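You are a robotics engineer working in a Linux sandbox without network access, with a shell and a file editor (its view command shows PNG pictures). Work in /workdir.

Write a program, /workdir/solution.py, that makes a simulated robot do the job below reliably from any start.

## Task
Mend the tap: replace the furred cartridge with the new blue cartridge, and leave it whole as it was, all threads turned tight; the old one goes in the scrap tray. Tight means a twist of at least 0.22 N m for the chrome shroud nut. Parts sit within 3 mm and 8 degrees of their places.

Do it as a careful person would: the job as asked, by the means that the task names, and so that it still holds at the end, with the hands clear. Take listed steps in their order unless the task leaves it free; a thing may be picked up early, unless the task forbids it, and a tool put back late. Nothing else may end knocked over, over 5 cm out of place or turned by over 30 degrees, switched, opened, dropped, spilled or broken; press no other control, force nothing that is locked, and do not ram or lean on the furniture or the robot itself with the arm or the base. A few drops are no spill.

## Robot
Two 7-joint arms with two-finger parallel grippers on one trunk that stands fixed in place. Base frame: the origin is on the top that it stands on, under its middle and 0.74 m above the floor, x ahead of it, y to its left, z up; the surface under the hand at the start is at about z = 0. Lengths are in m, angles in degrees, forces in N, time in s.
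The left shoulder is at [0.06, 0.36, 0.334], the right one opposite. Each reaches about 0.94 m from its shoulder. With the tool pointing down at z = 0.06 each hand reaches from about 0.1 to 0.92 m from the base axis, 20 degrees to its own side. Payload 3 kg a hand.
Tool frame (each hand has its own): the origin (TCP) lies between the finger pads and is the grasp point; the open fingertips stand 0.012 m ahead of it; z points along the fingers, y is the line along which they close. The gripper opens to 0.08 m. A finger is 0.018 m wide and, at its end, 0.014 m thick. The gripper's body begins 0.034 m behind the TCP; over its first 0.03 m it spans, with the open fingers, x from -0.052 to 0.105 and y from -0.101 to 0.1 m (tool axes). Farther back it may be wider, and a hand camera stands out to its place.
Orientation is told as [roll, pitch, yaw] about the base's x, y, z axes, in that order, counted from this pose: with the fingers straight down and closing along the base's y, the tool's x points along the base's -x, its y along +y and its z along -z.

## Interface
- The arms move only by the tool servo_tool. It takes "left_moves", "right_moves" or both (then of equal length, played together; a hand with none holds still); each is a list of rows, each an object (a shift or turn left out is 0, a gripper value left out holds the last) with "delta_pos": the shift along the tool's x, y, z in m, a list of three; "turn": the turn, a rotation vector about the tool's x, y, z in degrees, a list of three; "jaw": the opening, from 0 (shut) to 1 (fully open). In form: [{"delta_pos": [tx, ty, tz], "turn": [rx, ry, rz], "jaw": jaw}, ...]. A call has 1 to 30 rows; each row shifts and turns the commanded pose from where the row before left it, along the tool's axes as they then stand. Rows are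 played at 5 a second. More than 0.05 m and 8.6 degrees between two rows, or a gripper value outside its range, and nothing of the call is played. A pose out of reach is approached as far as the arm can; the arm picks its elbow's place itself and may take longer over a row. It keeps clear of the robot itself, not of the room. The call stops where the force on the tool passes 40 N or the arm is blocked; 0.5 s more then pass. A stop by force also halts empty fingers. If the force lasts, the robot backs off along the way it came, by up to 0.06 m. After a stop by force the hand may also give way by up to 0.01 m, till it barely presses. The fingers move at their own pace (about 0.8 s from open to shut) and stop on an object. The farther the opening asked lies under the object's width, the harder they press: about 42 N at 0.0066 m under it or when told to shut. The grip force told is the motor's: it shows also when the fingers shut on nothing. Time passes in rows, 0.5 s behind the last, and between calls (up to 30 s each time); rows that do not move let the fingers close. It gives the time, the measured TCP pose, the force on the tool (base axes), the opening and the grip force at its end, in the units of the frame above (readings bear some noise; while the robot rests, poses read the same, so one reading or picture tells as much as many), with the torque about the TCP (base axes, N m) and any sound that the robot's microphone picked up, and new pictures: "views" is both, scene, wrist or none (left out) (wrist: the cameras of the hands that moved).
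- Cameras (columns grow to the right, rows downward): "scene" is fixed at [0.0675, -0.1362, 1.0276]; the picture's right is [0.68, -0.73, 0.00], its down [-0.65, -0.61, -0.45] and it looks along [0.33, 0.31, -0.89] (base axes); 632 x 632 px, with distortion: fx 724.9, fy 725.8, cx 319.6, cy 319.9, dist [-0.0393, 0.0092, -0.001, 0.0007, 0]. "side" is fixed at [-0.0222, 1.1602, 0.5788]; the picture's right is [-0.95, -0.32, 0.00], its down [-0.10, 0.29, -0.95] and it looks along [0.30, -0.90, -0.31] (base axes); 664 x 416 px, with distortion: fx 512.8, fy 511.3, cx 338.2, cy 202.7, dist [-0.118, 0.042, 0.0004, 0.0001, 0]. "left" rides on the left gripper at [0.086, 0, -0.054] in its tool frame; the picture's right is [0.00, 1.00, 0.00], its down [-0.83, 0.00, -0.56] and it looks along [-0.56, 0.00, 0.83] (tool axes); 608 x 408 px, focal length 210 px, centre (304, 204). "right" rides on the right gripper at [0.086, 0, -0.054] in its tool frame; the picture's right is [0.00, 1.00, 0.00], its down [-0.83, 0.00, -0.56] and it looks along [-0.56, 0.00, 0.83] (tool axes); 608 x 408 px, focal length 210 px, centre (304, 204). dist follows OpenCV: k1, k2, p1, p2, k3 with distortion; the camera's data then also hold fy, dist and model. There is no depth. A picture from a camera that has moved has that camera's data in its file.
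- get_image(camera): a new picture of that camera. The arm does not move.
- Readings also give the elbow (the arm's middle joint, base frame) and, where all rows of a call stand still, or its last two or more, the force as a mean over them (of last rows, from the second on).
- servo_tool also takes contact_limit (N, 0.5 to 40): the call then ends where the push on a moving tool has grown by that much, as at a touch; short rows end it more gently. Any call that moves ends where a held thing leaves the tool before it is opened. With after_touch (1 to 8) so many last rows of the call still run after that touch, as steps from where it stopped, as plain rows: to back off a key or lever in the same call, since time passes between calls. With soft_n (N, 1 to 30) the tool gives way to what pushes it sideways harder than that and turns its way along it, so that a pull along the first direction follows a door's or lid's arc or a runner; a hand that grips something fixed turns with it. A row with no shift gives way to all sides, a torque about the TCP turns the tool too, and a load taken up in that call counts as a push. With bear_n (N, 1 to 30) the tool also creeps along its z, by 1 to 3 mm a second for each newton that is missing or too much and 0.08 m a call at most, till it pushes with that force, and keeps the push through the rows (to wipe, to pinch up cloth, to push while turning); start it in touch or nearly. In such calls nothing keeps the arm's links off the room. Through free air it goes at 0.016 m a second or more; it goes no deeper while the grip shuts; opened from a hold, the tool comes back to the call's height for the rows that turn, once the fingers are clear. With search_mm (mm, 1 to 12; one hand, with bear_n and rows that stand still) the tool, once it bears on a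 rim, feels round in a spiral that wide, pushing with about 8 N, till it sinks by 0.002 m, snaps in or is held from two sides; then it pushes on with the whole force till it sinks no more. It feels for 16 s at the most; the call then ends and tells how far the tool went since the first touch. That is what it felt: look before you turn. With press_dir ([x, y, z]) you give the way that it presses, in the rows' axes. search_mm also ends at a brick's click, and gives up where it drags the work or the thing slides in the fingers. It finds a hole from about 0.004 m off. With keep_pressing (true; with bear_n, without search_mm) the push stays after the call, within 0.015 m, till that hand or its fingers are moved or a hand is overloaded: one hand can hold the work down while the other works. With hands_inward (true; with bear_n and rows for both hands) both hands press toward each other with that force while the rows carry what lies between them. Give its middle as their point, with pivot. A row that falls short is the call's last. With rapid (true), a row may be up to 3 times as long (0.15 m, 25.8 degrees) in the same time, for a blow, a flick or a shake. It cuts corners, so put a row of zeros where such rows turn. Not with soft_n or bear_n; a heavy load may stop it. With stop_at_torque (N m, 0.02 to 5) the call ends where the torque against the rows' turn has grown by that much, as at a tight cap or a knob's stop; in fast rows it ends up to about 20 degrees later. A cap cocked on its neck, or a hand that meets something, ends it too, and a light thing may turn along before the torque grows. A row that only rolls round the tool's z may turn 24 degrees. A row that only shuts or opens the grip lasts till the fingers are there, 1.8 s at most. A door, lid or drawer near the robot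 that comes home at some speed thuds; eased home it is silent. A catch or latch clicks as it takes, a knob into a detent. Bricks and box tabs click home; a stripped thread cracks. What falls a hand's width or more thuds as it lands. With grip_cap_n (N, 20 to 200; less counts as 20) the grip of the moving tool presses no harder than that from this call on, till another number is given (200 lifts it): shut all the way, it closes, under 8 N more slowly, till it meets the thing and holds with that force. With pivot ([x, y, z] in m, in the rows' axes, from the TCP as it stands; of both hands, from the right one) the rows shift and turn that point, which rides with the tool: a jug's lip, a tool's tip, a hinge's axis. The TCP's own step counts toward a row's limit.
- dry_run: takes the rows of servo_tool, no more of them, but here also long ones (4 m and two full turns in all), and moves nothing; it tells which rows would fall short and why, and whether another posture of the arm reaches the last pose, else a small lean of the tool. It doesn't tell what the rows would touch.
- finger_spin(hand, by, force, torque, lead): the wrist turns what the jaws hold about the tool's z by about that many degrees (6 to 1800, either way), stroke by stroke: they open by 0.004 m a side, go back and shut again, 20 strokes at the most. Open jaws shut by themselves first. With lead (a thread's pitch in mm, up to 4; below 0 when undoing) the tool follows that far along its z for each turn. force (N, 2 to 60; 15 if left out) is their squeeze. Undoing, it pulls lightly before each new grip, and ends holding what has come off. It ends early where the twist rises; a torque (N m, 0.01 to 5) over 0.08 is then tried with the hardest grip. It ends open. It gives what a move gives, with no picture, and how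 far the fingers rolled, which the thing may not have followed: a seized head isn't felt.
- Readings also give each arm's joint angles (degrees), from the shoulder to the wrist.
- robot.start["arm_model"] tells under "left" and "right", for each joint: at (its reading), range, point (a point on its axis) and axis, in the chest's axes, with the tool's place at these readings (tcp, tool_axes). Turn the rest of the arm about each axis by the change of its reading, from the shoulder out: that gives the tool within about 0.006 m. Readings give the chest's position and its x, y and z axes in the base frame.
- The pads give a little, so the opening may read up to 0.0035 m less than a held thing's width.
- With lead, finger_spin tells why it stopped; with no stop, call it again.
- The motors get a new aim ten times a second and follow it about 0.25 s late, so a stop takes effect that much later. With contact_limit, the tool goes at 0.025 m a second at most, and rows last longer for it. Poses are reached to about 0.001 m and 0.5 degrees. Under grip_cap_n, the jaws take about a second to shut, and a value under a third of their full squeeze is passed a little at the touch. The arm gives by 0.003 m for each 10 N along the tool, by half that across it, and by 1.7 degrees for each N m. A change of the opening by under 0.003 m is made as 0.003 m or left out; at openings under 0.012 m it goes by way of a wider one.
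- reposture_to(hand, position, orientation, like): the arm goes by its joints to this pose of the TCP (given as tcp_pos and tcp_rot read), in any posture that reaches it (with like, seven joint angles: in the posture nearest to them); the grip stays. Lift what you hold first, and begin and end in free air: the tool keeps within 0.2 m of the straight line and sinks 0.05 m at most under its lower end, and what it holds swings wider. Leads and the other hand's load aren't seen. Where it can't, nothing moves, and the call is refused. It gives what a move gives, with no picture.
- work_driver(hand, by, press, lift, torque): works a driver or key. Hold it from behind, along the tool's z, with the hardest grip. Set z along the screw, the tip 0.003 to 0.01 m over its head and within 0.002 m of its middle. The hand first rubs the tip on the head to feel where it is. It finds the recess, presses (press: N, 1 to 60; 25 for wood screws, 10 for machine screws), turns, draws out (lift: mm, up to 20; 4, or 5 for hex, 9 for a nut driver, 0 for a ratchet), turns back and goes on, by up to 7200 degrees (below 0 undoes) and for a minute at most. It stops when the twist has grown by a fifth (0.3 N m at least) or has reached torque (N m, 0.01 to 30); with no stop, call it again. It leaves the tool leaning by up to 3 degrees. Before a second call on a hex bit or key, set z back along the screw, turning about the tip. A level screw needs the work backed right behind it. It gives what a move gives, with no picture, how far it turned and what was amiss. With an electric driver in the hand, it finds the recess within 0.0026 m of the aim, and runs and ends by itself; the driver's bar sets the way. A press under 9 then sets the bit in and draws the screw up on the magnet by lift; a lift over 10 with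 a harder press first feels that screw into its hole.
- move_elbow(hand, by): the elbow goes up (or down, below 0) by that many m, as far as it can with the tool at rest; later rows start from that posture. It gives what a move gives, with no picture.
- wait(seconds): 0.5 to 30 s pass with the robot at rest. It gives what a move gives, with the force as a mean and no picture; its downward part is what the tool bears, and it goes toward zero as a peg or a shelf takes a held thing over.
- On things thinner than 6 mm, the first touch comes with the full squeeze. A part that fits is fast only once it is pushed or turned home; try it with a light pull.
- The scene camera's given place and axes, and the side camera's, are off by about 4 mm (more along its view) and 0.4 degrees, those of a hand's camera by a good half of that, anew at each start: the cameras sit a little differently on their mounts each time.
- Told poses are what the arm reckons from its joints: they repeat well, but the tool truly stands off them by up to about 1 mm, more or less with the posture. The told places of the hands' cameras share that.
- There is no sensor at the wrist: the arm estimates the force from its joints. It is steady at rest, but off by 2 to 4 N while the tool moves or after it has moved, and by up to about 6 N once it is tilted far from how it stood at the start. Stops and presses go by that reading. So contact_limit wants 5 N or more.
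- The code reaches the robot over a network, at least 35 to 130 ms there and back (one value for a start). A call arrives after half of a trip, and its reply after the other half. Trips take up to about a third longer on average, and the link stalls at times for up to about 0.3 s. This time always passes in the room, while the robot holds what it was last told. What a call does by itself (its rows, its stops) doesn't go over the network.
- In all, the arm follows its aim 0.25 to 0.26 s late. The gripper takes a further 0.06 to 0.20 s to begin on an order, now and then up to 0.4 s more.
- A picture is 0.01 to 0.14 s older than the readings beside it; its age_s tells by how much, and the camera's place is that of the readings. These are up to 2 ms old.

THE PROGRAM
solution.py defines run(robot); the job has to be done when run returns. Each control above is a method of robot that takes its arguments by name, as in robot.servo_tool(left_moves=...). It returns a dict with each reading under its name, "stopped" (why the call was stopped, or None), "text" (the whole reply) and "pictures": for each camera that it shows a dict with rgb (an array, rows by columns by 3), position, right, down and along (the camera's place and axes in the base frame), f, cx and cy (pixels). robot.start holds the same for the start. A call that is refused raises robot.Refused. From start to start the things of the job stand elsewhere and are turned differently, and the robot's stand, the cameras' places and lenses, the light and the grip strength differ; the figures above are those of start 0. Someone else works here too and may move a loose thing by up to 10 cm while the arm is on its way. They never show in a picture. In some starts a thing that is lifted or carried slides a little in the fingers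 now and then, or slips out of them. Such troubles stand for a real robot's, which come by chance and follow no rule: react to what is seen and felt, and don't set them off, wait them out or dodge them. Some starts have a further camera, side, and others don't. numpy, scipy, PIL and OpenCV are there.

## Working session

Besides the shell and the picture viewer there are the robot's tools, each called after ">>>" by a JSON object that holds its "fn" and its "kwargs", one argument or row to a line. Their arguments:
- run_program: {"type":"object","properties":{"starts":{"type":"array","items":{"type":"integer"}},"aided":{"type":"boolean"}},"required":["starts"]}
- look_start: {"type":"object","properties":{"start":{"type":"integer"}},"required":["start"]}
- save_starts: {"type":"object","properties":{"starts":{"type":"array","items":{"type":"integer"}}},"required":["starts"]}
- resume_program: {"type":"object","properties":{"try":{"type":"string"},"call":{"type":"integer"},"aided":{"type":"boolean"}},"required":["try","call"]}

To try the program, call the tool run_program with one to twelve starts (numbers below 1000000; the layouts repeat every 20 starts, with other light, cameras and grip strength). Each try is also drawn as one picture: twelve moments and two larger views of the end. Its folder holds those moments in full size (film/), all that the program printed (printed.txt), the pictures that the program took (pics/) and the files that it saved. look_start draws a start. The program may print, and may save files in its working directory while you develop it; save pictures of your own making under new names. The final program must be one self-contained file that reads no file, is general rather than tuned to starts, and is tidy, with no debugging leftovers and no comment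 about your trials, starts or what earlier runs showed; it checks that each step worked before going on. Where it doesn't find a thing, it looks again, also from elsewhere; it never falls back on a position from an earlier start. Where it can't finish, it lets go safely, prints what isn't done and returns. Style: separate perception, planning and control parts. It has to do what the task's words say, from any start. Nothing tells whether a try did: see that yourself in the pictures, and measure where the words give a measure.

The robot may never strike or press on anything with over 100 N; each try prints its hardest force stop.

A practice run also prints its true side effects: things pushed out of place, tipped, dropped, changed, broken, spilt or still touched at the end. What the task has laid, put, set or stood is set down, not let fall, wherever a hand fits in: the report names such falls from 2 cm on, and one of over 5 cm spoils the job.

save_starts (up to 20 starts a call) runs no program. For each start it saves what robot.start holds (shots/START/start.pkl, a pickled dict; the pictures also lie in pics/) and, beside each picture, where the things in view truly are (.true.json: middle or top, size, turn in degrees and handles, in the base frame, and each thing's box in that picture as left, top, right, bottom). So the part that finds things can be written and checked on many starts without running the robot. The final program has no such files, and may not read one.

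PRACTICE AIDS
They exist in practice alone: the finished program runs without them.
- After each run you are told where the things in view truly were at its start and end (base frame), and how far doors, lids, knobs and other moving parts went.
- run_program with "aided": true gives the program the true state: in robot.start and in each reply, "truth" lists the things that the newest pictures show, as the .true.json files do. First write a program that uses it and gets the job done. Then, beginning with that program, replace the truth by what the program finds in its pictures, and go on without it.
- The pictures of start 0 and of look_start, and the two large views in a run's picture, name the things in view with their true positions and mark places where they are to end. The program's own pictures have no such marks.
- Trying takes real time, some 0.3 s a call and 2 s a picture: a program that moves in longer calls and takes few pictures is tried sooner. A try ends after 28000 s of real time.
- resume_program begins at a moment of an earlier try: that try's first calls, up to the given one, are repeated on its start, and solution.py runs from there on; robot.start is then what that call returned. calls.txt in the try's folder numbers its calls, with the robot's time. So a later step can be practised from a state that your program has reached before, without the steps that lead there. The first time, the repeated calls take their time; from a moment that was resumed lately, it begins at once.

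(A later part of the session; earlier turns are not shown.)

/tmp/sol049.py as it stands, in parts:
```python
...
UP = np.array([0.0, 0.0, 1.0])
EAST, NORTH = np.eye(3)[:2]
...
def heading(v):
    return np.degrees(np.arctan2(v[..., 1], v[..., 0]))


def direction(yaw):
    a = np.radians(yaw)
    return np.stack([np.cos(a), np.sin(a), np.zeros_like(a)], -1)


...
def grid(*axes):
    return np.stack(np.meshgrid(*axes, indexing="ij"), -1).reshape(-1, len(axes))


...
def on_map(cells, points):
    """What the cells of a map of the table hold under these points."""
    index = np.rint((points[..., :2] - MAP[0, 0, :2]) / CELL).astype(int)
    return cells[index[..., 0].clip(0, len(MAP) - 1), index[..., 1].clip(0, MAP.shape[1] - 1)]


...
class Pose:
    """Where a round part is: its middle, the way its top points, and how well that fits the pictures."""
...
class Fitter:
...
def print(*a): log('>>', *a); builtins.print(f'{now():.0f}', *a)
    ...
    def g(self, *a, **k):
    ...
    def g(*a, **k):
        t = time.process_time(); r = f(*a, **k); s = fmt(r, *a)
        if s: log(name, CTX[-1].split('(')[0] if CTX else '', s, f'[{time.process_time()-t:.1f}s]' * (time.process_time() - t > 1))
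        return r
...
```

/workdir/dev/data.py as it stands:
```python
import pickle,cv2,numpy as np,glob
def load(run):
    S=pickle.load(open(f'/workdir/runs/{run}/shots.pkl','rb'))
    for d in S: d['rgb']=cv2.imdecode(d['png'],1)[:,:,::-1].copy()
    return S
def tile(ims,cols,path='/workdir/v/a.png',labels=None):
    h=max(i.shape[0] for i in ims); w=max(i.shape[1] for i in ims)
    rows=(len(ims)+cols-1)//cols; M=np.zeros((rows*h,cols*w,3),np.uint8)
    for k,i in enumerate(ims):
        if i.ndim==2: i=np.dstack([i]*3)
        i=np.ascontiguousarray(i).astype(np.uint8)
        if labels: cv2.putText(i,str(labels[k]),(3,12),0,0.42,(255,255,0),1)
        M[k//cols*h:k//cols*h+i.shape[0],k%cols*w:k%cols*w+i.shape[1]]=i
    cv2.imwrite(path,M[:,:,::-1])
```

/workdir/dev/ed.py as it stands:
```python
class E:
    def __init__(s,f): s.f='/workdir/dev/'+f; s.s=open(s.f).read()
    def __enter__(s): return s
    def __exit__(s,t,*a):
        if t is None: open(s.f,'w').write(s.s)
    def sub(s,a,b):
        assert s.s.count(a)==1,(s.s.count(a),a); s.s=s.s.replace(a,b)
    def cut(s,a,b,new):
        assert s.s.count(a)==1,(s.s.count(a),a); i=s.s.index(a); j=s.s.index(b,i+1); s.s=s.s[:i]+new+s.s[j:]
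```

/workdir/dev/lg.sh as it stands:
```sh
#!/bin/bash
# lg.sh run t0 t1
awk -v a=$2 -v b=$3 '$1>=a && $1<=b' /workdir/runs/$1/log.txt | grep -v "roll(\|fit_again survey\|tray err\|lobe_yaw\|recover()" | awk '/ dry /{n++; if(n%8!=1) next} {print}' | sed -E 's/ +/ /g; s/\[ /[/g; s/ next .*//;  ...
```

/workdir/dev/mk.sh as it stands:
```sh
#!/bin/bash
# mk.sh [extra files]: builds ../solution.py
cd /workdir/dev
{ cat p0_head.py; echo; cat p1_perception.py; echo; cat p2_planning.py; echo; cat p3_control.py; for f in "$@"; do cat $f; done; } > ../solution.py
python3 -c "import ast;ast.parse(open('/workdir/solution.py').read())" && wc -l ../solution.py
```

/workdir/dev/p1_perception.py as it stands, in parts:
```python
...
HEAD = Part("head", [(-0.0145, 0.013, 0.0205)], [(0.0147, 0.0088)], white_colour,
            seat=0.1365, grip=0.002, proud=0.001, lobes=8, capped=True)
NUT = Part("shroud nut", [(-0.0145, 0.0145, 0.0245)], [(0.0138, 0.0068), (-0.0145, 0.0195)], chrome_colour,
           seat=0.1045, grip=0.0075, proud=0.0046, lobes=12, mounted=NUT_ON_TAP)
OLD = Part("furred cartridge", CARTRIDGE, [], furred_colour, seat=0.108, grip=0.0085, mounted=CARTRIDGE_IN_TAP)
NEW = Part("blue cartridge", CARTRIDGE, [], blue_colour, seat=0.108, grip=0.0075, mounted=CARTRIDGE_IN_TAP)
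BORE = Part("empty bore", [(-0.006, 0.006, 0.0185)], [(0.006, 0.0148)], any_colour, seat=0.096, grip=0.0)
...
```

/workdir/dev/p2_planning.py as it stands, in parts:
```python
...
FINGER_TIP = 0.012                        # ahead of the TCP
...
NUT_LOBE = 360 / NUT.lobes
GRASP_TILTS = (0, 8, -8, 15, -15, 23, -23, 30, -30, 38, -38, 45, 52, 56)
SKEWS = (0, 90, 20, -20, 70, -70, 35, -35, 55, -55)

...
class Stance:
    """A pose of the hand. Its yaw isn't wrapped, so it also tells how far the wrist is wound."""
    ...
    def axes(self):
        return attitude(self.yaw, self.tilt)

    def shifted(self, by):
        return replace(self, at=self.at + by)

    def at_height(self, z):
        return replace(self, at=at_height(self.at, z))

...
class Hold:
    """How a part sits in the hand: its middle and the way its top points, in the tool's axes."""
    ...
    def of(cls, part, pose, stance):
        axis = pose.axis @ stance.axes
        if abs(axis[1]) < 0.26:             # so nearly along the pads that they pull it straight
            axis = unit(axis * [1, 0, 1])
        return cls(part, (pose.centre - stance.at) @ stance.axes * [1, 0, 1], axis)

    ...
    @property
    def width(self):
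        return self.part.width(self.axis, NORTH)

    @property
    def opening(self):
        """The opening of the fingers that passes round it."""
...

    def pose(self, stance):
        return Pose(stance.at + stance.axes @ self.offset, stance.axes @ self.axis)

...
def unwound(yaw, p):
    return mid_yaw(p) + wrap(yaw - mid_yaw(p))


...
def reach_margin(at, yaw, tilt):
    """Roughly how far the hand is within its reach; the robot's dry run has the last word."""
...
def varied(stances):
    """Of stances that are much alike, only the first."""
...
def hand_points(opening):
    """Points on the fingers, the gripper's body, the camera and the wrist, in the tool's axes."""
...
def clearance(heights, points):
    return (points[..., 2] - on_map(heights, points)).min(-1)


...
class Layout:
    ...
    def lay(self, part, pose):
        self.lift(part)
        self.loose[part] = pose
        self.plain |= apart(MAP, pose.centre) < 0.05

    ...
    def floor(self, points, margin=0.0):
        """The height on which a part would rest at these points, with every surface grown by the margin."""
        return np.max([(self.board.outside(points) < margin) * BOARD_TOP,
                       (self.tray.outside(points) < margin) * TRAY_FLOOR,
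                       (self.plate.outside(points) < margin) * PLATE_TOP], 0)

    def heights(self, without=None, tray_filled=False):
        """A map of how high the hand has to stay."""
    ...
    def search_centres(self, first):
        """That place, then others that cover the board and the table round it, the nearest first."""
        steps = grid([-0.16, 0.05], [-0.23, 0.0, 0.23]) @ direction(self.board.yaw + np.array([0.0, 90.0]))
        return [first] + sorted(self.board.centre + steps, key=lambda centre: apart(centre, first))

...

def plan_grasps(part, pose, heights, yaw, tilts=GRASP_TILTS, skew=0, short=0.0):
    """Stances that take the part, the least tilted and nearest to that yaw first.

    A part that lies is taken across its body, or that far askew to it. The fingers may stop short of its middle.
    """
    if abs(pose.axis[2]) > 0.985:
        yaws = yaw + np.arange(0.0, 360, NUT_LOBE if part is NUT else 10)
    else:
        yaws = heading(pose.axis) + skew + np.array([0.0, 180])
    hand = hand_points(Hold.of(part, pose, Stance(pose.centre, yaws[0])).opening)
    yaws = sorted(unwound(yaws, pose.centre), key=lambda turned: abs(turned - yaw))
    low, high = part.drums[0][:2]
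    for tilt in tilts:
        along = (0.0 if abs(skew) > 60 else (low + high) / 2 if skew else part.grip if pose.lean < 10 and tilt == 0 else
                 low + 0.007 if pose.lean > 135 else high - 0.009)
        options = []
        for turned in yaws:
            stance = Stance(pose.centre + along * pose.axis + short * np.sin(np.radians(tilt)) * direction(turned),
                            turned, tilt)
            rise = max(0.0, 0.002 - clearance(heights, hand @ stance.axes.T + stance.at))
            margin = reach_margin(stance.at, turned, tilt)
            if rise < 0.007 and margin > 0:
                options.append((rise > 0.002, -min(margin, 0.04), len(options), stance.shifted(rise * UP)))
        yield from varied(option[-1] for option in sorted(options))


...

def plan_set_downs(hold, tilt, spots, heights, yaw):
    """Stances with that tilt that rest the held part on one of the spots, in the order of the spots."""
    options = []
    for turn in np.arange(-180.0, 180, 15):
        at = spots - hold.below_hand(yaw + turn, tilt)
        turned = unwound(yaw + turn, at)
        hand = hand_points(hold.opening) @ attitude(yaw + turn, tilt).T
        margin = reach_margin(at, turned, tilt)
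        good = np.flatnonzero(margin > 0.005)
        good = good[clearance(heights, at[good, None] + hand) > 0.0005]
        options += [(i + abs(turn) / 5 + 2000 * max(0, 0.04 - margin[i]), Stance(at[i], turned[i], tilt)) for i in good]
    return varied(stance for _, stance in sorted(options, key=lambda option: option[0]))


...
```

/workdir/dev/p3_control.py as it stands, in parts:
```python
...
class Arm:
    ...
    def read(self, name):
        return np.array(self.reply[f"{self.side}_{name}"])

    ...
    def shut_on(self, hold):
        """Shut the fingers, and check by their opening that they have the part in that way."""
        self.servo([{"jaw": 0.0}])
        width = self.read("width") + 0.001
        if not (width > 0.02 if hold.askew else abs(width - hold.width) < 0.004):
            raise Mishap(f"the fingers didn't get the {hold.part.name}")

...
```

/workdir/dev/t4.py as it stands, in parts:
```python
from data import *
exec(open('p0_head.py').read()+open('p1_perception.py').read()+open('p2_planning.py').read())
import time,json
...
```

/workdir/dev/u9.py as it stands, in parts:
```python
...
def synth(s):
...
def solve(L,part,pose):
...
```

View /workdir/v/a.png

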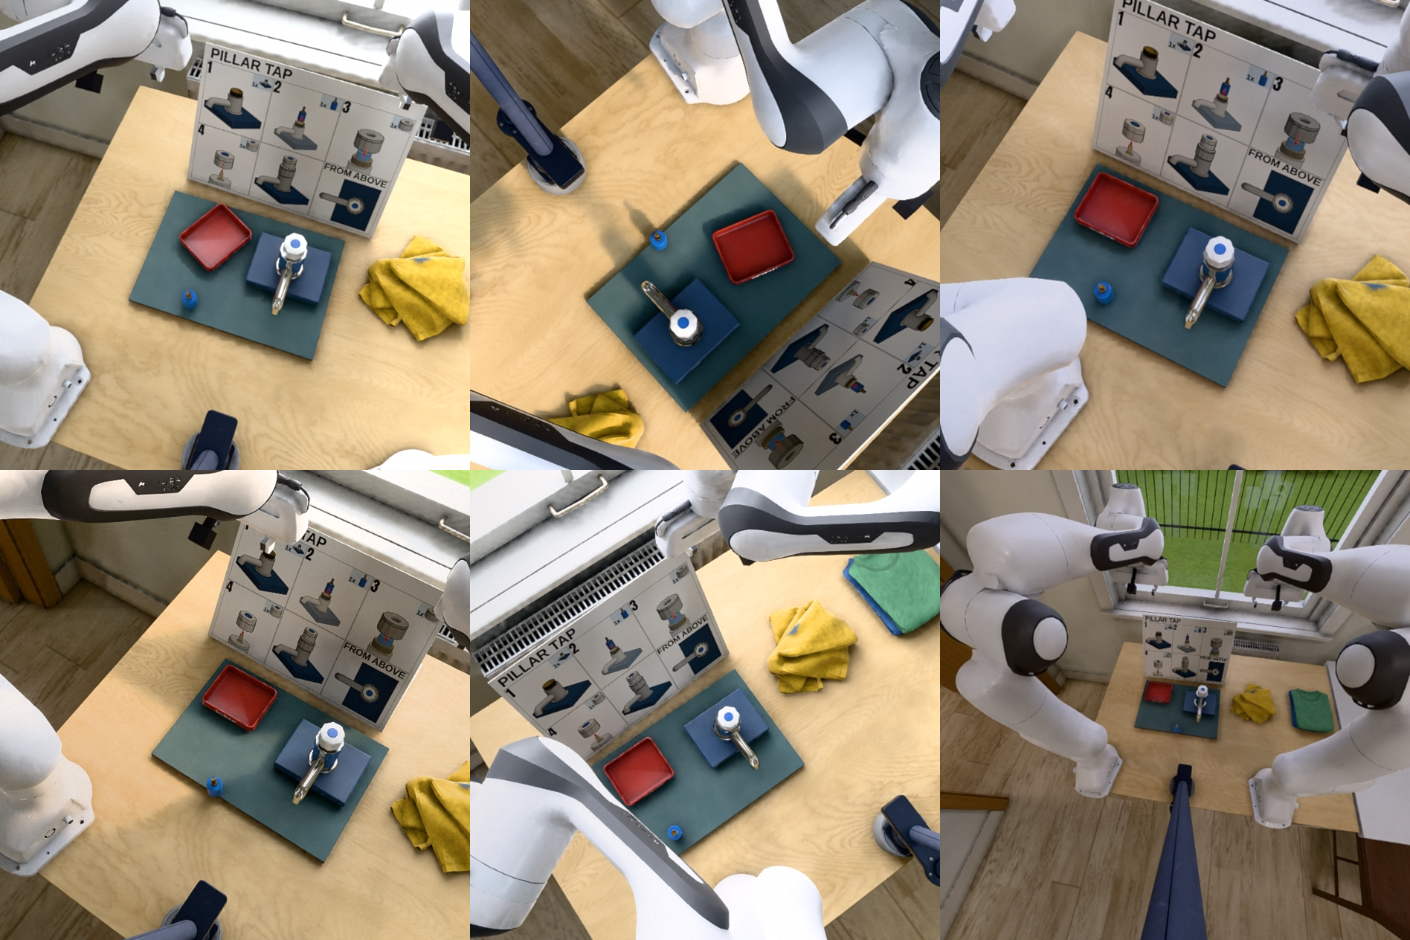

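```bash
cd /workdir/dev; ./py - <<'E'
from ed import *
with E('p2_planning.py') as e:
    e.sub('grid([-0.16, 0.05], [-0.23, 0.0, 0.23])','grid([-0.16, 0.05], [-0.46, -0.23, 0.0, 0.23])')
    e.sub('SKEWS = (0, 90, 20, -20, 70, -70, 35, -35, 55, -55)','''SKEWS = (90, 20, -20, 70, -70, 35, -35, 55, -55)
CARTRIDGE_ENDS = (-0.024, 0.017, 0.026)   # its foot, its collar and its spindle''')
    e.sub('''    def pose(self, stance):
        return Pose(''','''    def fits(self, width):
        """Whether fingers that shut to this width have the part in this way."""
        by_spindle = -self.offset @ self.axis > self.part.drums[0][1] + 0.005
        return width > 0.006 if self.askew or by_spindle else abs(width - self.width) < 0.004

    def pose(self, stance):
        return Pose(''')
    e.cut('def plan_grasps(','def plan_set_downs(','''def grip_height(part, pose, tilt, skew):
    """Where along the part's axis the fingers take it best."""
    low, high = part.drums[0][:2]
    if skew:
        return 0.0 if abs(skew) > 60 else (low + high) / 2
    if pose.lean < 10 and tilt == 0:
        return part.grip
    return low + 0.007 if pose.lean > 135 else high - 0.009


def plan_grasps(part, pose, heights, yaw, tilts=GRASP_TILTS, skew=0, along=None, short=0.0):
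    """Stances that take the part, the least tilted and nearest to that yaw first.

    A part that lies is taken across its body, or that far askew to it, or that far along its axis.
    The fingers may stop short of that point.
    """
    if abs(pose.axis[2]) > 0.985:
        yaws = yaw + np.arange(0.0, 360, NUT_LOBE if part is NUT else 10)
    else:
        yaws = heading(pose.axis) + skew + np.array([0.0, 180])
    hand = hand_points(Hold.of(part, pose, Stance(pose.centre, yaws[0])).opening)
    yaws = sorted(unwound(yaws, pose.centre), key=lambda turned: abs(turned - yaw))
    for tilt in tilts:
        point = pose.centre + (along or grip_height(part, pose, tilt, skew)) * pose.axis
        options = []
        for turned in yaws:
            stance = Stance(point + short * np.sin(np.radians(tilt)) * direction(turned), turned, tilt)
            rise = max(0.0, 0.002 - clearance(heights, hand @ stance.axes.T + stance.at))
            margin = reach_margin(stance.at, turned, tilt)
            if rise < 0.007 and margin > 0:
                options.append((rise > 0.002, -min(margin, 0.04), len(options), stance.shifted(rise * UP)))
        yield from varied(option[-1] for option in sorted(options))


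def plan_any_grasps(part, pose, heights, yaw):
    """Grasps that at least get the part away from where it is: a few of each kind, the surest kinds first."""
    kinds = [{}]
    if abs(pose.axis[2]) < 0.5:
        kinds += [{"along": along} for along in CARTRIDGE_ENDS if part in (OLD, NEW)]
        kinds += [{"skew": skew} for skew in SKEWS]
    for short, kind in product((0.0, 0.011), kinds):
        yield from islice(plan_grasps(part, pose, heights, yaw, short=short, **kind), 3 if kind else 8)


''')
with E('p3_control.py') as e:
    e.sub('''        width = self.read("width") + 0.001
        if not (width > 0.02 if hold.askew else abs(width - hold.width) < 0.004):
''','''        if not hold.fits(self.read("width") + 0.001):
''')
E
(./py u23.py 8 NEW90 2>&1 | cut -c1-420; ./py u9.py 6 NEW90r NEW90 2>&1 | cut -c1-330)
```

```text
NEW90 fail 29 of 160 moves [(1, 7), (2, 122), (3, 2)] skew 45 rakes 2 cpu max 1 0:[-96,26]h-97g0 0:[-38,30]h-165g0 0:[-84,22]h49g0 0:[-86,-23]h112g0 1:[-79,7]h-58g0 1:[-73,-9]h-89g0 2:[-95,-25]h146g0 3:[-89,27]h-105g0 3:[-96,-23]h173g0 5:[-98,10]h177g0 6:[-71,61]h75g0 6:[-91,-42]h158g0 7:[-76,-29]h-81g0 7:[77,-64]h-145g0
NEW90r fail 15 of 120 moves [(1, 35), (2, 70)] skew 20 drags Counter({'35.0': 1}) cpu max 1 2:[-75.-19.]h141g0 4:[-76.44.]h-83g0 5:[-75.23.]h103g0 6:[-63.102.]h135g0 7:[-72.43.]h109g0 11:[-79.16.]h-48g0 13:[-87.56.]h-123g0 14:[-73.22.]h11g0 15:[-75.29.]h-21g0 15:[-75.27.]h122g0 18:[-85.31.]h-77g0 18:[-95.21.]h-168g0
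NEW90 fail 0 of 120 moves [(1, 49), (2, 71)] skew 10 drags Counter() cpu max 1 
```

```bash
cd /workdir/dev; sed -n 1,45p u9.py; cat > w7.py <<'E'
import sys; sys.argv=['x','1']
from u9 import *
for s,p,h in [(13,(-87,56),-123),(6,(-71,61),75),(0,(-96,26),-97),(0,(-84,22),49),(7,(-72,43),109)]:
    L=synth(s); L.stack=[BORE]; ax=direction(float(h)); q=L.tap+np.array([*p,0])/1000
    pose=Pose(at_height(q,L.floor(q)+0.0139),ax); L.lay(NEW,pose); H=L.heights(without=NEW)
    print(s,p,h,'loose',{k.name:np.round((v.centre-L.tap)[:2]*1000) for k,v in L.loose.items()},'tray',np.round((L.tray.centre-L.tap)*1000))
    for along in (-0.024,-0.003,0.017,0.026):
        out=[]
        for yw in unwound(h+np.array([0.,180]),q):
            for tilt in (-38,-23,0,23,38,52):
                st=Stance(pose.centre+along*ax,yw,tilt); P=hand_points(0.046)@st.axes.T+st.at
                c=P[:,2]-on_map(H,P); out.append(f'{c.min()*1000:.0f}/{reach_margin(st.at,yw,tilt)*1000:.0f}')
        print('  ',along,' '.join(out))
E
./py w7.py
```

```text
from off import *
import sys,json,collections
from multiprocessing import Pool
def synth(s):
    T={}
    for f in glob.glob(f'/workdir/shots/{s}/pics/*.true.json'):
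        d=json.load(open(f)); d=d if isinstance(d,list) else d.get('things',d)
        for x in d: T[x['name']]=x
    tap=at_height(np.array(T['white tap head']['centre']),0); board=Rectangle(tap+[-0.03,0.095,0],0.0,BOARD_SIZE)
    x=T.get('scrap tray'); tray=Rectangle(at_height(np.array(x['centre']),0),x['yaw'],TRAY_SIZE) if x else Rectangle(tap+[0.03,0.205,0],90.,TRAY_SIZE)
    L=Layout(board,tray,tap,None,[BORE,OLD,NUT,HEAD])
    cloth=Rectangle(tap+[0.03,-0.265,0],0.,(0.17,0.22))
    L.plain=(tray.outside(MAP)>0)&(L.plate.outside(MAP)>0)&(L.spout.outside(MAP)>0)&(cloth.outside(MAP)>0)&(L.behind(MAP)<0.01)&(MAP[...,0]>0.05)
    L.plain&=(apart(MAP,OTHER_SHOULDER)>0.08)&(apart(MAP,OWN_SHOULDER)>0.08)
    c=np.array(T['blue cartridge']['centre']); L.lay(NEW,Pose(at_height(c,L.floor(c)+0.03)))
    for part in (HEAD,NUT):
        L.lift(part); h=Hold.of(part,Pose(np.zeros(3)),Stance(part.grip*UP,0.))
        st,_=next(plan_parking(h,0,L,mid_yaw(tap))); L.lay(part,h.settled(st))
    L.lift(OLD); L.loose[OLD]=Pose(at_height(tray.centre,0.046))
    return L
def solve(L,part,pose):
    s=''
    for step in range(5):
        L.lay(part,pose)
        if pose.lean<10 and grasp_from_above(part,pose,L.heights(without=part),mid_yaw(pose.centre)): return s or '-'
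        m=next(((g,x[0]) for g,P in plan_moves(part,pose,L,mid_yaw(pose.centre)) for x in islice(P,1)),None)
        if m is None:
            d=next(plan_rakes(part,pose,L),None)
            if d:
                c=d[2].centre; pose=Pose(at_height(c,L.floor(c)+part.extent(pose.axis)),pose.axis); s+=f'(D{d[0].tilt})'; continue
            return s+f'FAIL{((pose.centre-L.tap)[:2]*1000).round()}h{heading(pose.axis):.0f}g{len(list(plan_moves(part,pose,L,mid_yaw(pose.centre))))}'
        sk=abs(pose.axis@m[0].axes[:,1])
        pose=Hold.of(part,pose,m[0]).settled(m[1]); s+=f'({m[0].tilt:.0f},{m[1].tilt:.0f}{"s"*int(sk>0.1)})'
    return s+'FAILloop'
CASES={'NEW90':(NEW,90,0.035,0),'NEW0m':(NEW,0,0.1,0),'NUT0m':(NUT,0,0.1,0),'HEAD0m':(HEAD,0,0.1,0),'NUT90':(NUT,90,0.035,0),'NUT180':(NUT,180,0.035,0),'NEW90r':(NEW,90,0.05,1),'NUT90r':(NUT,90,0.06,1),'NUT0r':(NUT,0,0.06,1),'NUT180r':(NUT,180,0.06,1)}
def job(s):
    L=synth(s); rng=np.random.default_rng(s); out={}
    for name in sys.argv[2:] or CASES:
        part,lean,r,route=CASES[name]; home=L.loose[part]; plain=L.plain.copy(); out[name]=[]
        for k in range(int(sys.argv[1])):
            while True:
                p=at_height(home.centre,0); p=p+route*rng.uniform()*(L.tap-p)+r*np.sqrt(rng.uniform())*direction(rng.uniform(0,360))
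                m=part.radius+0.003
                if not -0.004<L.board.outside(p)<m and abs(L.plate.outside(p))>m and L.tray.outside(p)>m and (L.spout.outside(p)>m or route) and apart(p,L.tap)>0.03+m and on_map(L.plain,p)|(L.plate.outside(p)<0) and all(apart(p,q.centre)>m+0.03 for o,q in L.loose.items() if o is not part): break
            ax=Rotation.from_euler('yz',[lean,rng.uniform(0,360)],degrees=True).apply(UP)
13 (-87, 56) -123 loose {'head': array([-197.,   -2.]), 'shroud nut': array([-125.,  169.]), 'furred cartridge': array([ 30., 205.]), 'blue cartridge': array([-87.,  56.])} tray [ 30. 205.   0.]
   -0.024 -32/51 -40/51 -45/51 -56/51 -65/12 -74/-42 -65/12 -56/65 -45/133 -40/184 -23/170 -23/116
   -0.003 -48/51 -51/51 -45/51 -51/51 -57/9 -73/-46 -57/9 -51/62 -45/132 -51/187 -48/182 -53/137
   0.017 -65/51 -68/51 -72/51 -61/51 -63/5 -60/-50 -63/5 -61/60 -72/131 -68/189 -65/183 -74/156
   0.026 -75/51 -71/51 -72/51 -75/51 -75/4 -70/-52 -75/4 -75/59 -72/130 -71/184 -75/184 -75/165
6 (-71, 61) 75 loose {'head': array([-134.,   88.]), 'shroud nut': array([-197.,   -2.]), 'furred cartridge': array([ 15., 161.]), 'blue cartridge': array([-71.,  61.])} tray [ 15. 161.   0.]
   -0.024 -65/24 -58/67 -53/131 -45/183 -64/162 -60/149 -64/0 -45/0 -53/0 -58/0 -65/0 -74/0
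   -0.003 -65/25 -56/69 -45/133 -23/173 -23/154 -24/137 -32/2 -23/2 -45/2 -56/2 -65/2 -74/-2
   0.017 -65/26 -56/70 -20/134 -23/164 -23/147 -24/118 -32/4 -23/4 -20/4 -56/4 -65/4 -74/-3
   0.026 -81/27 -45/70 -20/134 -23/161 -23/144 -24/110 -32/5 -23/5 -20/5 -33/5 -56/5 -68/-4
0 (-96, 26) -97 loose {'head': array([-134.,   88.]), 'shroud nut': array([-197.,   -2.]), 'furred cartridge': array([ 18., 162.]), 'blue cartridge': array([-96.,  26.])} tray [ 18. 162.   0.]
   -0.024 -23/-14 -23/-14 -45/-14 -56/-14 -65/-14 -74/-14 -65/34 -56/71 -45/131 -23/154 -23/126 -23/107
   -0.003 -64/-16 -68/-16 -45/-16 -56/-16 -65/-16 -74/-16 -65/34 -56/70 -45/130 -68/168 -64/138 -60/118
   0.017 -75/-19 -75/-19 -72/-19 -75/-19 -75/-19 -75/-19 -75/35 -75/69 -72/125 -75/182 -75/150 -75/129
   0.026 -75/-21 -75/-21 -72/-21 -75/-21 -75/-21 -75/-21 -75/35 -75/69 -72/117 -75/180 -75/156 -75/134
0 (-84, 22) 49 loose {'head': array([-134.,   88.]), 'shroud nut': array([-197.,   -2.]), 'furred cartridge': array([ 18., 162.]), 'blue cartridge': array([-84.,  22.])} tray [ 18. 162.   0.]
   -0.024 -75/2 -71/57 -72/120 -75/186 -75/186 -74/186 -75/65 -75/65 -72/65 -71/57 -75/2 -75/-39
   -0.003 -75/6 -75/59 -72/130 -75/188 -75/199 -75/170 -75/64 -75/64 -72/64 -75/59 -75/6 -75/-39
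   0.017 -75/9 -75/62 -72/131 -75/189 -75/205 -75/150 -75/63 -75/63 -72/63 -75/62 -75/9 -75/-38
   0.026 -69/10 -68/63 -72/132 -71/189 -70/196 -75/142 -70/63 -71/63 -72/63 -68/63 -69/10 -65/-37
7 (-72, 43) 109 loose {'head': array([-134.,   88.]), 'shroud nut': array([-197.,   -2.]), 'furred cartridge': array([ 30., 205.]), 'blue cartridge': array([-72.,  43.])} tray [ 30. 205.   0.]
   -0.024 -75/95 -75/102 -72/131 -75/169 -75/130 -75/97 -75/-38 -75/-38 -72/-38 -75/-38 -75/-38 -75/-38
   -0.003 -65/91 -53/100 -26/132 -23/155 -64/111 -60/78 -64/-44 -23/-44 -26/-44 -53/-44 -65/-44 -74/-44
   0.017 -46/87 -37/99 -20/132 -23/136 -23/93 -23/61 -23/-49 -23/-49 -20/-49 -39/-49 -57/-49 -73/-49
   0.026 -42/86 -23/98 -20/133 -23/128 -23/85 -23/53 -23/-51 -23/-51 -20/-51 -39/-51 -57/-51 -73/-51
```

```bash
cd /workdir/dev; grep "examine blue" ../runs/051_start73/log.txt | tail -2 | cut -c1-150; cat > w8.py <<'E'
import sys; sys.argv=['x','1']
from u9 import *
for h in (90,-90):
    L=synth(13); L.stack=[BORE]; ax=direction(float(h)); q=L.tap+np.array([-93,26,0])/1000
    L.loose[HEAD]=Pose(np.array([0.269,0.139,0.027])); L.loose[NUT]=Pose(np.array([0.338,-0.152,0.015]))
    pose=Pose(at_height(q,L.floor(q)+0.0139),ax); L.lay(NEW,pose)
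    print(L.tap,h,solve(L,NEW,pose))
E
./py w8.py; ./py - <<'E'
from data import *
S=load('051_start73'); tile([d['rgb'] for d in S[-2:]],2)
E
```

```text
 598.7    fit_loose examine blue cartridge at [291.8  -2.9  25.9] lean 90 score 0.46 err [-0.2  1.1 -0.1] tilt 90 next [(90, 0.32), (90, 0.12)] 
 621.6    fit_loose examine blue cartridge at [292.   -3.   25.9] lean 90 score 0.40 err [-0.   1.  -0.1] tilt 90 next [(90, 0.26), (90, 0.13)] 
[ 0.39 -0.03  0.  ] 90 FAIL[-93.  26.]h90g0
[ 0.39 -0.03  0.  ] -90 FAIL[-93.  26.]h-90g0
```

View /workdir/v/a.png

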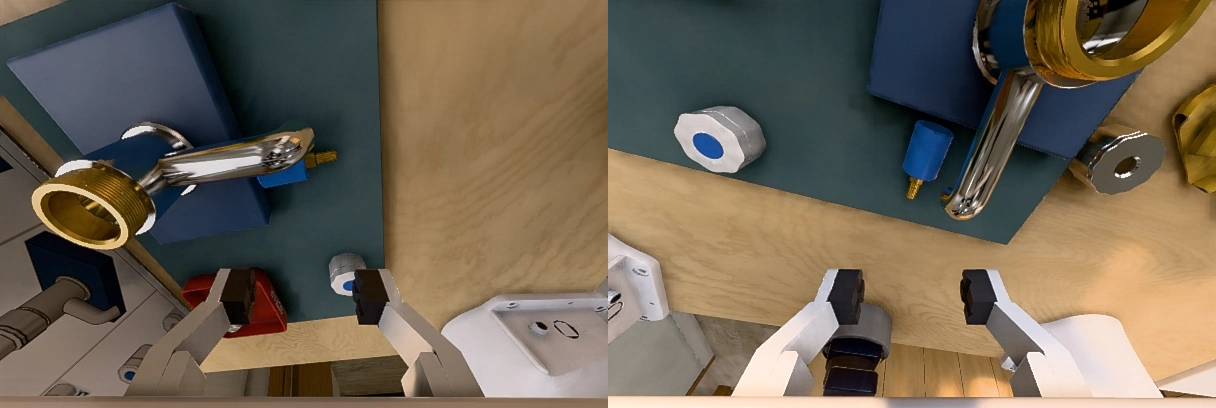

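```bash
cd /workdir/dev; sed -i 's/for h in (90,-90)/for h in (180,175,185,170,190)/' w8.py; cat >> w8.py <<'E'
    H=L.heights(without=NEW); L.lay(NEW,pose)
    print([(g.at*1000,g.yaw,g.tilt) for g in islice(plan_any_grasps(NEW,pose,H,80.),3)])
E
./py w8.py; cat res.sh; grep -n "" ../runs/051_start73/calls.txt | awk '$2>=398 && $2<=410' | head
```

```text
[ 0.39 -0.03  0.  ] 180 FAIL[-93.  26.]h180g0
[]
[ 0.39 -0.03  0.  ] 175 (15,15)(-30,48)
[(array([263.26,  -1.49,  27.92]), np.float64(175.0), 15), (array([261.82,  -1.36,  28.56]), np.float64(175.0), 23), (array([261.82,  -1.36,  32.51]), np.float64(-5.0), -23)]
[ 0.39 -0.03  0.  ] 185 FAIL[-93.  26.]h-175g0
[]
[ 0.39 -0.03  0.  ] 170 (15,15)(-30,48)
[(array([263.59,   1.01,  27.92]), np.float64(170.0), 15), (array([262.16,   1.26,  28.56]), np.float64(170.0), 23), (array([262.16,   1.26,  32.51]), np.float64(-10.0), -23)]
[ 0.39 -0.03  0.  ] 190 FAIL[-93.  26.]h-170g0
[]
#!/bin/bash
# res.sh run tapx tapy "stack" first_step [extra]: builds a program that goes on from the middle of a run
cd /workdir/dev
M=$(python3 -c "import pickle;print(pickle.load(open('/workdir/runs/$1/shots.pkl','rb'))[-1]['mount'].round(6).tolist())")
cat > x8.py <<E2
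_attempt = Fitter.attempt; _n = [0]
def attempt(self, step):
    _n[0] += 1
    if _n[0] == 1:
        K = self.lookout; K.mount = np.array($M); self.first_lobe = 0.0
        self.arm.opening = float(self.arm.read('width')); self.arm.rise(SURVEY_HEIGHT)
        views = K.look_at(np.array([$2 - 0.03, $3 + 0.095, 0.012]), SURVEY_HEIGHT, (-105, -15, 75))
        board = find_rectangle(views, board_colour, BOARD_SIZE, BOARD_TOP)
        K.layout = Layout(board, find_rectangle(views, tray_colour, TRAY_SIZE, 0.03), np.array([$2, $3, 0.0]), find_plain(views, board), [$4])
        $6
    return _n[0] <= $5 or _attempt(self, step)
Fitter.attempt = attempt
E2
./mk.sh wrap.py x8.py
243:243 398.9 s servo_tool
244:244 400.1 s servo_tool
245:245 401.0 s servo_tool
246:246 402.6 s servo_tool
247:247 402.7 s dry_run
248:248 406.5 s servo_tool
249:249 406.5 s get_image
250:250 406.7 s dry_run
```

```bash
cd /workdir/dev; ./py - <<'E'
from ed import *
with E('p2_planning.py') as e:
    e.sub('CARTRIDGE_ENDS = (-0.024, 0.017, 0.026)   # its foot, its collar and its spindle','CARTRIDGE_ENDS = (-0.024, 0.022, 0.029)   # its foot, and two places on its spindle\nSPINDLE_WIDTH = 0.0095')
    e.sub('''        by_spindle = -self.offset @ self.axis > self.part.drums[0][1] + 0.005
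        return width > 0.006 if self.askew or by_spindle else abs(width - self.width) < 0.004
''','''        return width > 0.02 if self.askew else abs(width - self.width) < 0.004
''')
    e.sub('''    def width(self):
        return self.part.width(self.axis, NORTH)
''','''    def width(self):
        tips = np.array([[-0.009, 0, FINGER_TIP], [0.009, 0, FINGER_TIP]])
        by_spindle = ((tips - self.offset) @ self.axis).min() > self.part.drums[0][1]
        return SPINDLE_WIDTH if by_spindle else self.part.width(self.axis, NORTH)
''')
    e.sub('Hold.of(part, pose, Stance(pose.centre, yaws[0])).opening','Hold.of(part, pose, Stance(pose.centre + along * pose.axis, yaws[0])).opening')
    e.sub('skew=0, along=None, short=0.0','skew=0, along=0.0, short=0.0')
E
./py w8.py | cut -c1-200; (./py u23.py 8 NEW90 2>&1 | cut -c1-120; ./py u9.py 6 NEW90r 2>&1 | cut -c1-130)
./res.sh 051_start73 0.385 -0.03 "BORE" 5 "K.layout.lay(HEAD,Pose(np.array([0.269,0.139,0.0265]))); K.layout.lay(NUT,Pose(np.array([0.338,-0.152,0.0145]))); K.layout.lay(OLD,Pose(np.array([0.413,0.177,0.03]),EAST)); K.mishap_at=np.array([0.3,0,0.])"
```

```text
[ 0.39 -0.03  0.  ] 180 (15,15)(-30,48)
[(array([260.15,  -4.  ,  27.92]), np.float64(180.0), 15), (array([258.7 ,  -4.  ,  28.56]), np.float64(180.0), 23), (array([258.7 ,  -4.  ,  32.51]), np.float64(0.0), -23)]
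[ 0.39 -0.03  0.  ] 175 (15,15)(-30,48)
[(array([260.27,  -1.22,  27.92]), np.float64(175.0), 15), (array([258.83,  -1.1 ,  28.56]), np.float64(175.0), 23), (array([258.83,  -1.1 ,  28.56]), np.float64(-5.0), -23)]
[ 0.39 -0.03  0.  ] 185 (38,38)(-30,48)
[(array([256.36,  -7.12,  29.  ]), np.float64(184.99999999999994), 38), (array([256.36,  -7.12,  29.  ]), np.float64(4.999999999999972), -38)]
[ 0.39 -0.03  0.  ] 170 (15,15)(-30,48)
[(array([263.44,   1.04,  27.92]), np.float64(170.0), 15), (array([263.44,   1.04,  28.56]), np.float64(170.0), 23), (array([263.44,   1.04,  32.51]), np.float64(-10.0), -23)]
[ 0.39 -0.03  0.  ] 190 FAIL[-93.  26.]h-170g0
[]
NEW90 fail 27 of 160 moves [(1, 7), (2, 124), (3, 2)] skew 37 rakes 2 cpu max 1 0:[-96,26]h-97g0 0:[-38,30]h-165g0 0:[-8
NEW90r fail 12 of 120 moves [(1, 35), (2, 73)] skew 21 drags Counter({'35.0': 1}) cpu max 1 2:[-75.-19.]h141g0 4:[-76.44.]h-83g0 5
1705 ../solution.py
```

>>> {"fn": "resume_program", "kwargs": {
  "try": "051_start73",
  "call": 246,
  "aided": true
}}

```text
start 73: the program ran to its end; ended at 962 s after 303 calls; force stops 0; side effects: none; picture: runs/052_start73/film.png
truly, at the start (base frame, m): blue cartridge middle [0.238, 0.058, 0.042], turned -165.0 degrees; chrome shroud nut middle [0.385, -0.03, 0.104], turned -90.0 degrees; white tap head middle [0.385, -0.03, 0.137], turned -90.0 degrees; scrap top [0.415, 0.175, 0.016], turned -90.0 degrees; pillar tap leaflet middle [0.613, 0.069, 0.133], turned -89.0 degrees; yellow t-shirt middle [0.437, -0.295, 0.022], its own corners (two of the hem, then the upper outer ends) [[0.387, -0.318, 0.003], [0.441, -0.289, 0.002], [0.469, -0.357, 0.001], [0.393, -0.18, 0.002]], the middle of its top edge [0.482, -0.26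, 0.002], 22% lying open; scrap tray middle [0.415, 0.175, 0.023], turned -90.0 degrees; pillar tap body middle [0.357, -0.03, 0.057], turned -90.0 degrees; tap parts board middle [0.355, 0.065, 0.006], turned -90.0 degrees
truly, at the end (base frame, m): blue cartridge middle [0.386, -0.03, 0.108], turned -146.0 degrees; chrome shroud nut middle [0.385, -0.03, 0.104], turned 176.0 degrees; white tap head middle [0.385, -0.03, 0.137], turned -112.0 degrees; furred cartridge middle [0.413, 0.177, 0.03], turned 131.0 degrees; scrap top [0.415, 0.175, 0.016], turned -90.0 degrees; scrap tray middle [0.415, 0.175, 0.023], turned -90.0 degrees; tap parts board middle [0.355, 0.065, 0.006], turned -90.0 degrees; pillar tap leaflet middle [0.613, 0.069, 0.133], turned -89.0 degrees; pillar tap body middle [0.357, -0.03, 0.057], turned -90.0 degrees
771 Trying again: the head slipped out of the fingers.
962 The tap is mended.
```

```bash
cd /workdir/dev; ./lg.sh 052_start73 400 560 150 | grep -v "examine \(head\|OLD\|NUT\)" | head -40; grep -c . ../runs/051_start74/log.txt; ./lg.sh 051_start74 480 530 150 | grep -v "examine \(head\|OLD\|NUT\)"
```

```text
 417.5 put_on(NEW)
 431.1 fit_loose locate NEW at [291.8 -3.4 25.9] lean 90 score 0.37 err [-0.2 0.6 -0.1] tilt 90
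 442.2 fit_loose examine NEW at [291.9 -2.9 25.9] lean 90 score 0.49 err [-0.1 1.1 -0.1] tilt 90
 442.2 rearrange(NEW,.,.)
 442.2 take_loose(NEW,.,.,<[260.1 -2.9 27.9] y180 t15>)
 451.3 fit_again take_loose NEW at [292.2 -3.4 25.9] lean 90 score 0.59 err [0.2 0.6 -0.1] tilt 90 
 451.3 fit_again take_loose NEW at [292.2 -3.4 25.9] lean 90 score 0.59 err [0.2 0.6 -0.1] tilt 90 
 451.3 fit_again take_loose NEW at [292. -3. 25.9] lean 90 score 0.51 err [-0. 1. -0.1] tilt 90 
 455.8 shut_on(NEW) -> . <[260.1 -2.9 27.8] y180 t15> w 6.6 F [0.2 1.6 -0.3]
 457.3 set_down(<[228.2 49. 27.9] y180 t15>)
 463.7 feel_down(0.0279,0.0140) -> True <[228.8 48.3 27.1] y180 t15> w 6.6 F [-0.3 0.9 0.4]
 466.2 fit_again set_down NEW at [261.6 55.4 26.1] lean 90 score 0.65 err [-0.4 0.4 0.1] tilt 90 
 466.2 fit_again set_down NEW at [261.6 55.4 26.1] lean 90 score 0.65 err [-0.4 0.4 0.1] tilt 90 
 466.2 fit_again clings NEW at [259.8 58.7 87.1] lean 90 score -0.09 err [-2.2 3.7 61.1] tilt 90 
 466.2 fit_again clings NEW at [264.1 43.3 87.1] lean 90 score -0.10 err [2.1 -11.7 61.1] tilt 90 
 473.9 fit_loose examine NEW at [261.6 55.4 25.9] lean 90 score 0.57 err [-0.4 0.4 -0.1] tilt 90
 473.9 rearrange(NEW,.,.)
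 473.9 take_loose(NEW,.,.,<[264.6 55.3 28.9] y-1 t-30>)
 480.4 fit_again take_loose NEW at [262.7 55.3 25.9] lean 90 score 0.49 err [0.7 0.3 -0.1] tilt 90 
 480.4 fit_again take_loose NEW at [262.7 55.3 25.9] lean 90 score 0.49 err [0.7 0.3 -0.1] tilt 90 
 480.4 fit_again take_loose NEW at [261.8 55.3 25.9] lean 90 score 0.52 err [-0.2 0.3 -0.1] tilt 90 
 485.6 shut_on(NEW) -> . <[264.7 55.3 29.6] y-1 t-30> w 26.6 F [-0.7 1.4 -0.1]
 487.4 set_down(<[262.6 51.5 41.9] y44 t48>)
 495.6 feel_down(0.0419,0.0140) -> True <[262.2 51.8 41.6] y44 t48> w 26.6 F [-2.4 -1.3 0.8]
 498.1 fit_again set_down NEW at [264.3 54.7 41.7] lean 0 score 0.71 err [0.3 1.7 -0.3] tilt 0 
 498.1 fit_again set_down NEW at [264.3 54.7 41.7] lean 0 score 0.71 err [0.3 1.7 -0.3] tilt 0 
 498.1 fit_again set_down NEW at [264.3 54.7 41.7] lean 0 score 0.71 err [0.3 1.7 -0.3] tilt 0 
 506.6 fit_loose examine NEW at [263.4 53.8 42. ] lean 0 score 0.59 err [-0.6 0.8 -0. ] tilt 0
 518.2 fit_on_tap sight_tap bore 0.50 err [0.5 0.7] 
 526.5 fit_loose examine NEW at [263.4 53.7 42. ] lean 0 score 0.60 err [-0.6 0.7 -0. ] tilt 0
 526.5 take_loose(NEW,.,.,<[263.4 53.7 49.5] y109 t0>)
 531.9 fit_again take_loose NEW at [263.5 53.6 42. ] lean 0 score 0.58 err [-0.5 0.6 -0. ] tilt 0 
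 531.9 fit_again take_loose NEW at [263.5 53.6 42. ] lean 0 score 0.58 err [-0.5 0.6 -0. ] tilt 0 
 531.9 fit_again take_loose NEW at [263.4 53.6 42. ] lean 0 score 0.60 err [-0.6 0.6 -0. ] tilt 0 
 536.6 shut_on(NEW) -> . <[263. 53.3 50.6] y109 t-0> w 26.2 F [-1.1 -0.3 0.7]
 538.4 seat(90.4374)
 547.0 feel_down(0.1166,0.0040) -> True <[385. -29.6 116.5] y91 t-0> w 26.2 F [1.5 -0.9 2. ]
 556.2 feel_down(0.1260,0.0050) -> True <[385. -28.6 126.1] y90 t-0> w 20.3 F [-1. -0.8 1.4]
 556.2 touch_top() -> 0.0001 <[385. -28.6 126.1] y90 t-0> w 20.3 F [-1. -0.8 1.4]
 556.2 put_on(NUT)
538
 487.2 feel_down(0.0299,0.0140) -> True <[173.5 40.7 30.4] y2 t48> w 26.4 F [-1.4 1.1 2.7]
 489.7 fit_again set_down NEW at [181.5 43.8 29.4] lean 0 score 0.69 err [1.5 0.8 -0.6] tilt 0 
 489.7 fit_again set_down NEW at [181.5 43.7 29.4] lean 0 score 0.69 err [1.5 0.7 -0.6] tilt 0 
 489.7 fit_again clings NEW at [173.2 31.9 90.9] lean 12 score -0.11 err [-6.8 -11.1 60.9] tilt 0 
 489.7 fit_again clings NEW at [171.3 43.3 91. ] lean 12 score 0.19 err [-8.7 0.3 61. ] tilt 0 
 497.7 rock(<[173.5 40.7 30.4] y2 t48>) -> . <[173.8 40.1 25.2] y2 t49> w 46.4 F [-2.3 0.9 -0.5]
 499.2 fit_again set_down NEW at [181.8 44. 29.4] lean 0 score 0.68 err [1.8 1. -0.6] tilt 0 
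 499.2 fit_again set_down NEW at [181.8 44. 29.4] lean 0 score 0.68 err [1.8 1. -0.6] tilt 0 
 499.2 fit_again clings NEW at [171.4 32.6 91. ] lean 12 score -0.10 err [-8.6 -10.4 61. ] tilt 0 
 499.2 fit_again clings NEW at [172.5 43.6 91. ] lean 12 score 0.24 err [-7.5 0.6 61. ] tilt 0 
 507.3 rock(<[173.5 40.7 30.4] y2 t48>) -> . <[173.9 40.5 24.4] y2 t49> w 46.4 F [-1. 2.3 1.2]
 508.8 fit_again set_down NEW at [181.6 43.9 29.4] lean 0 score 0.70 err [1.6 0.9 -0.6] tilt 0 
 508.8 fit_again set_down NEW at [181.6 43.9 29.4] lean 0 score 0.70 err [1.6 0.9 -0.6] tilt 0 
 508.8 fit_again clings NEW at [171.8 33.1 90.7] lean 11 score -0.10 err [-8.2 -9.9 60.7] tilt 0 
 508.8 fit_again clings NEW at [171.2 43. 90.6] lean 11 score 0.19 err [-8.8 -0. 60.6] tilt 0 
 516.9 rock(<[173.5 40.7 30.4] y2 t48>) -> . <[173.3 40.7 24.4] y2 t49> w 46.4 F [1.4 0.9 0.5]
 518.4 fit_again set_down NEW at [181.5 43.7 29.4] lean 0 score 0.68 err [1.5 0.7 -0.6] tilt 0 
 518.4 fit_again set_down NEW at [181.5 43.8 29.4] lean 0 score 0.68 err [1.5 0.8 -0.6] tilt 0 
 518.4 fit_again clings NEW at [171.1 31.9 91.1] lean 12 score -0.11 err [-8.9 -11.1 61.1] tilt 0 
 518.4 fit_again clings NEW at [172. 43.3 91. ] lean 12 score 0.20 err [-8. 0.3 61. ] tilt 0 
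 526.5 rock(<[173.5 40.7 30.4] y2 t48>) -> . <[173.5 40.8 25. ] y2 t49> w 46.4 F [0.1 2.3 0.9]
 526.5 >> Trying again: the NEW clings to a finger.
```

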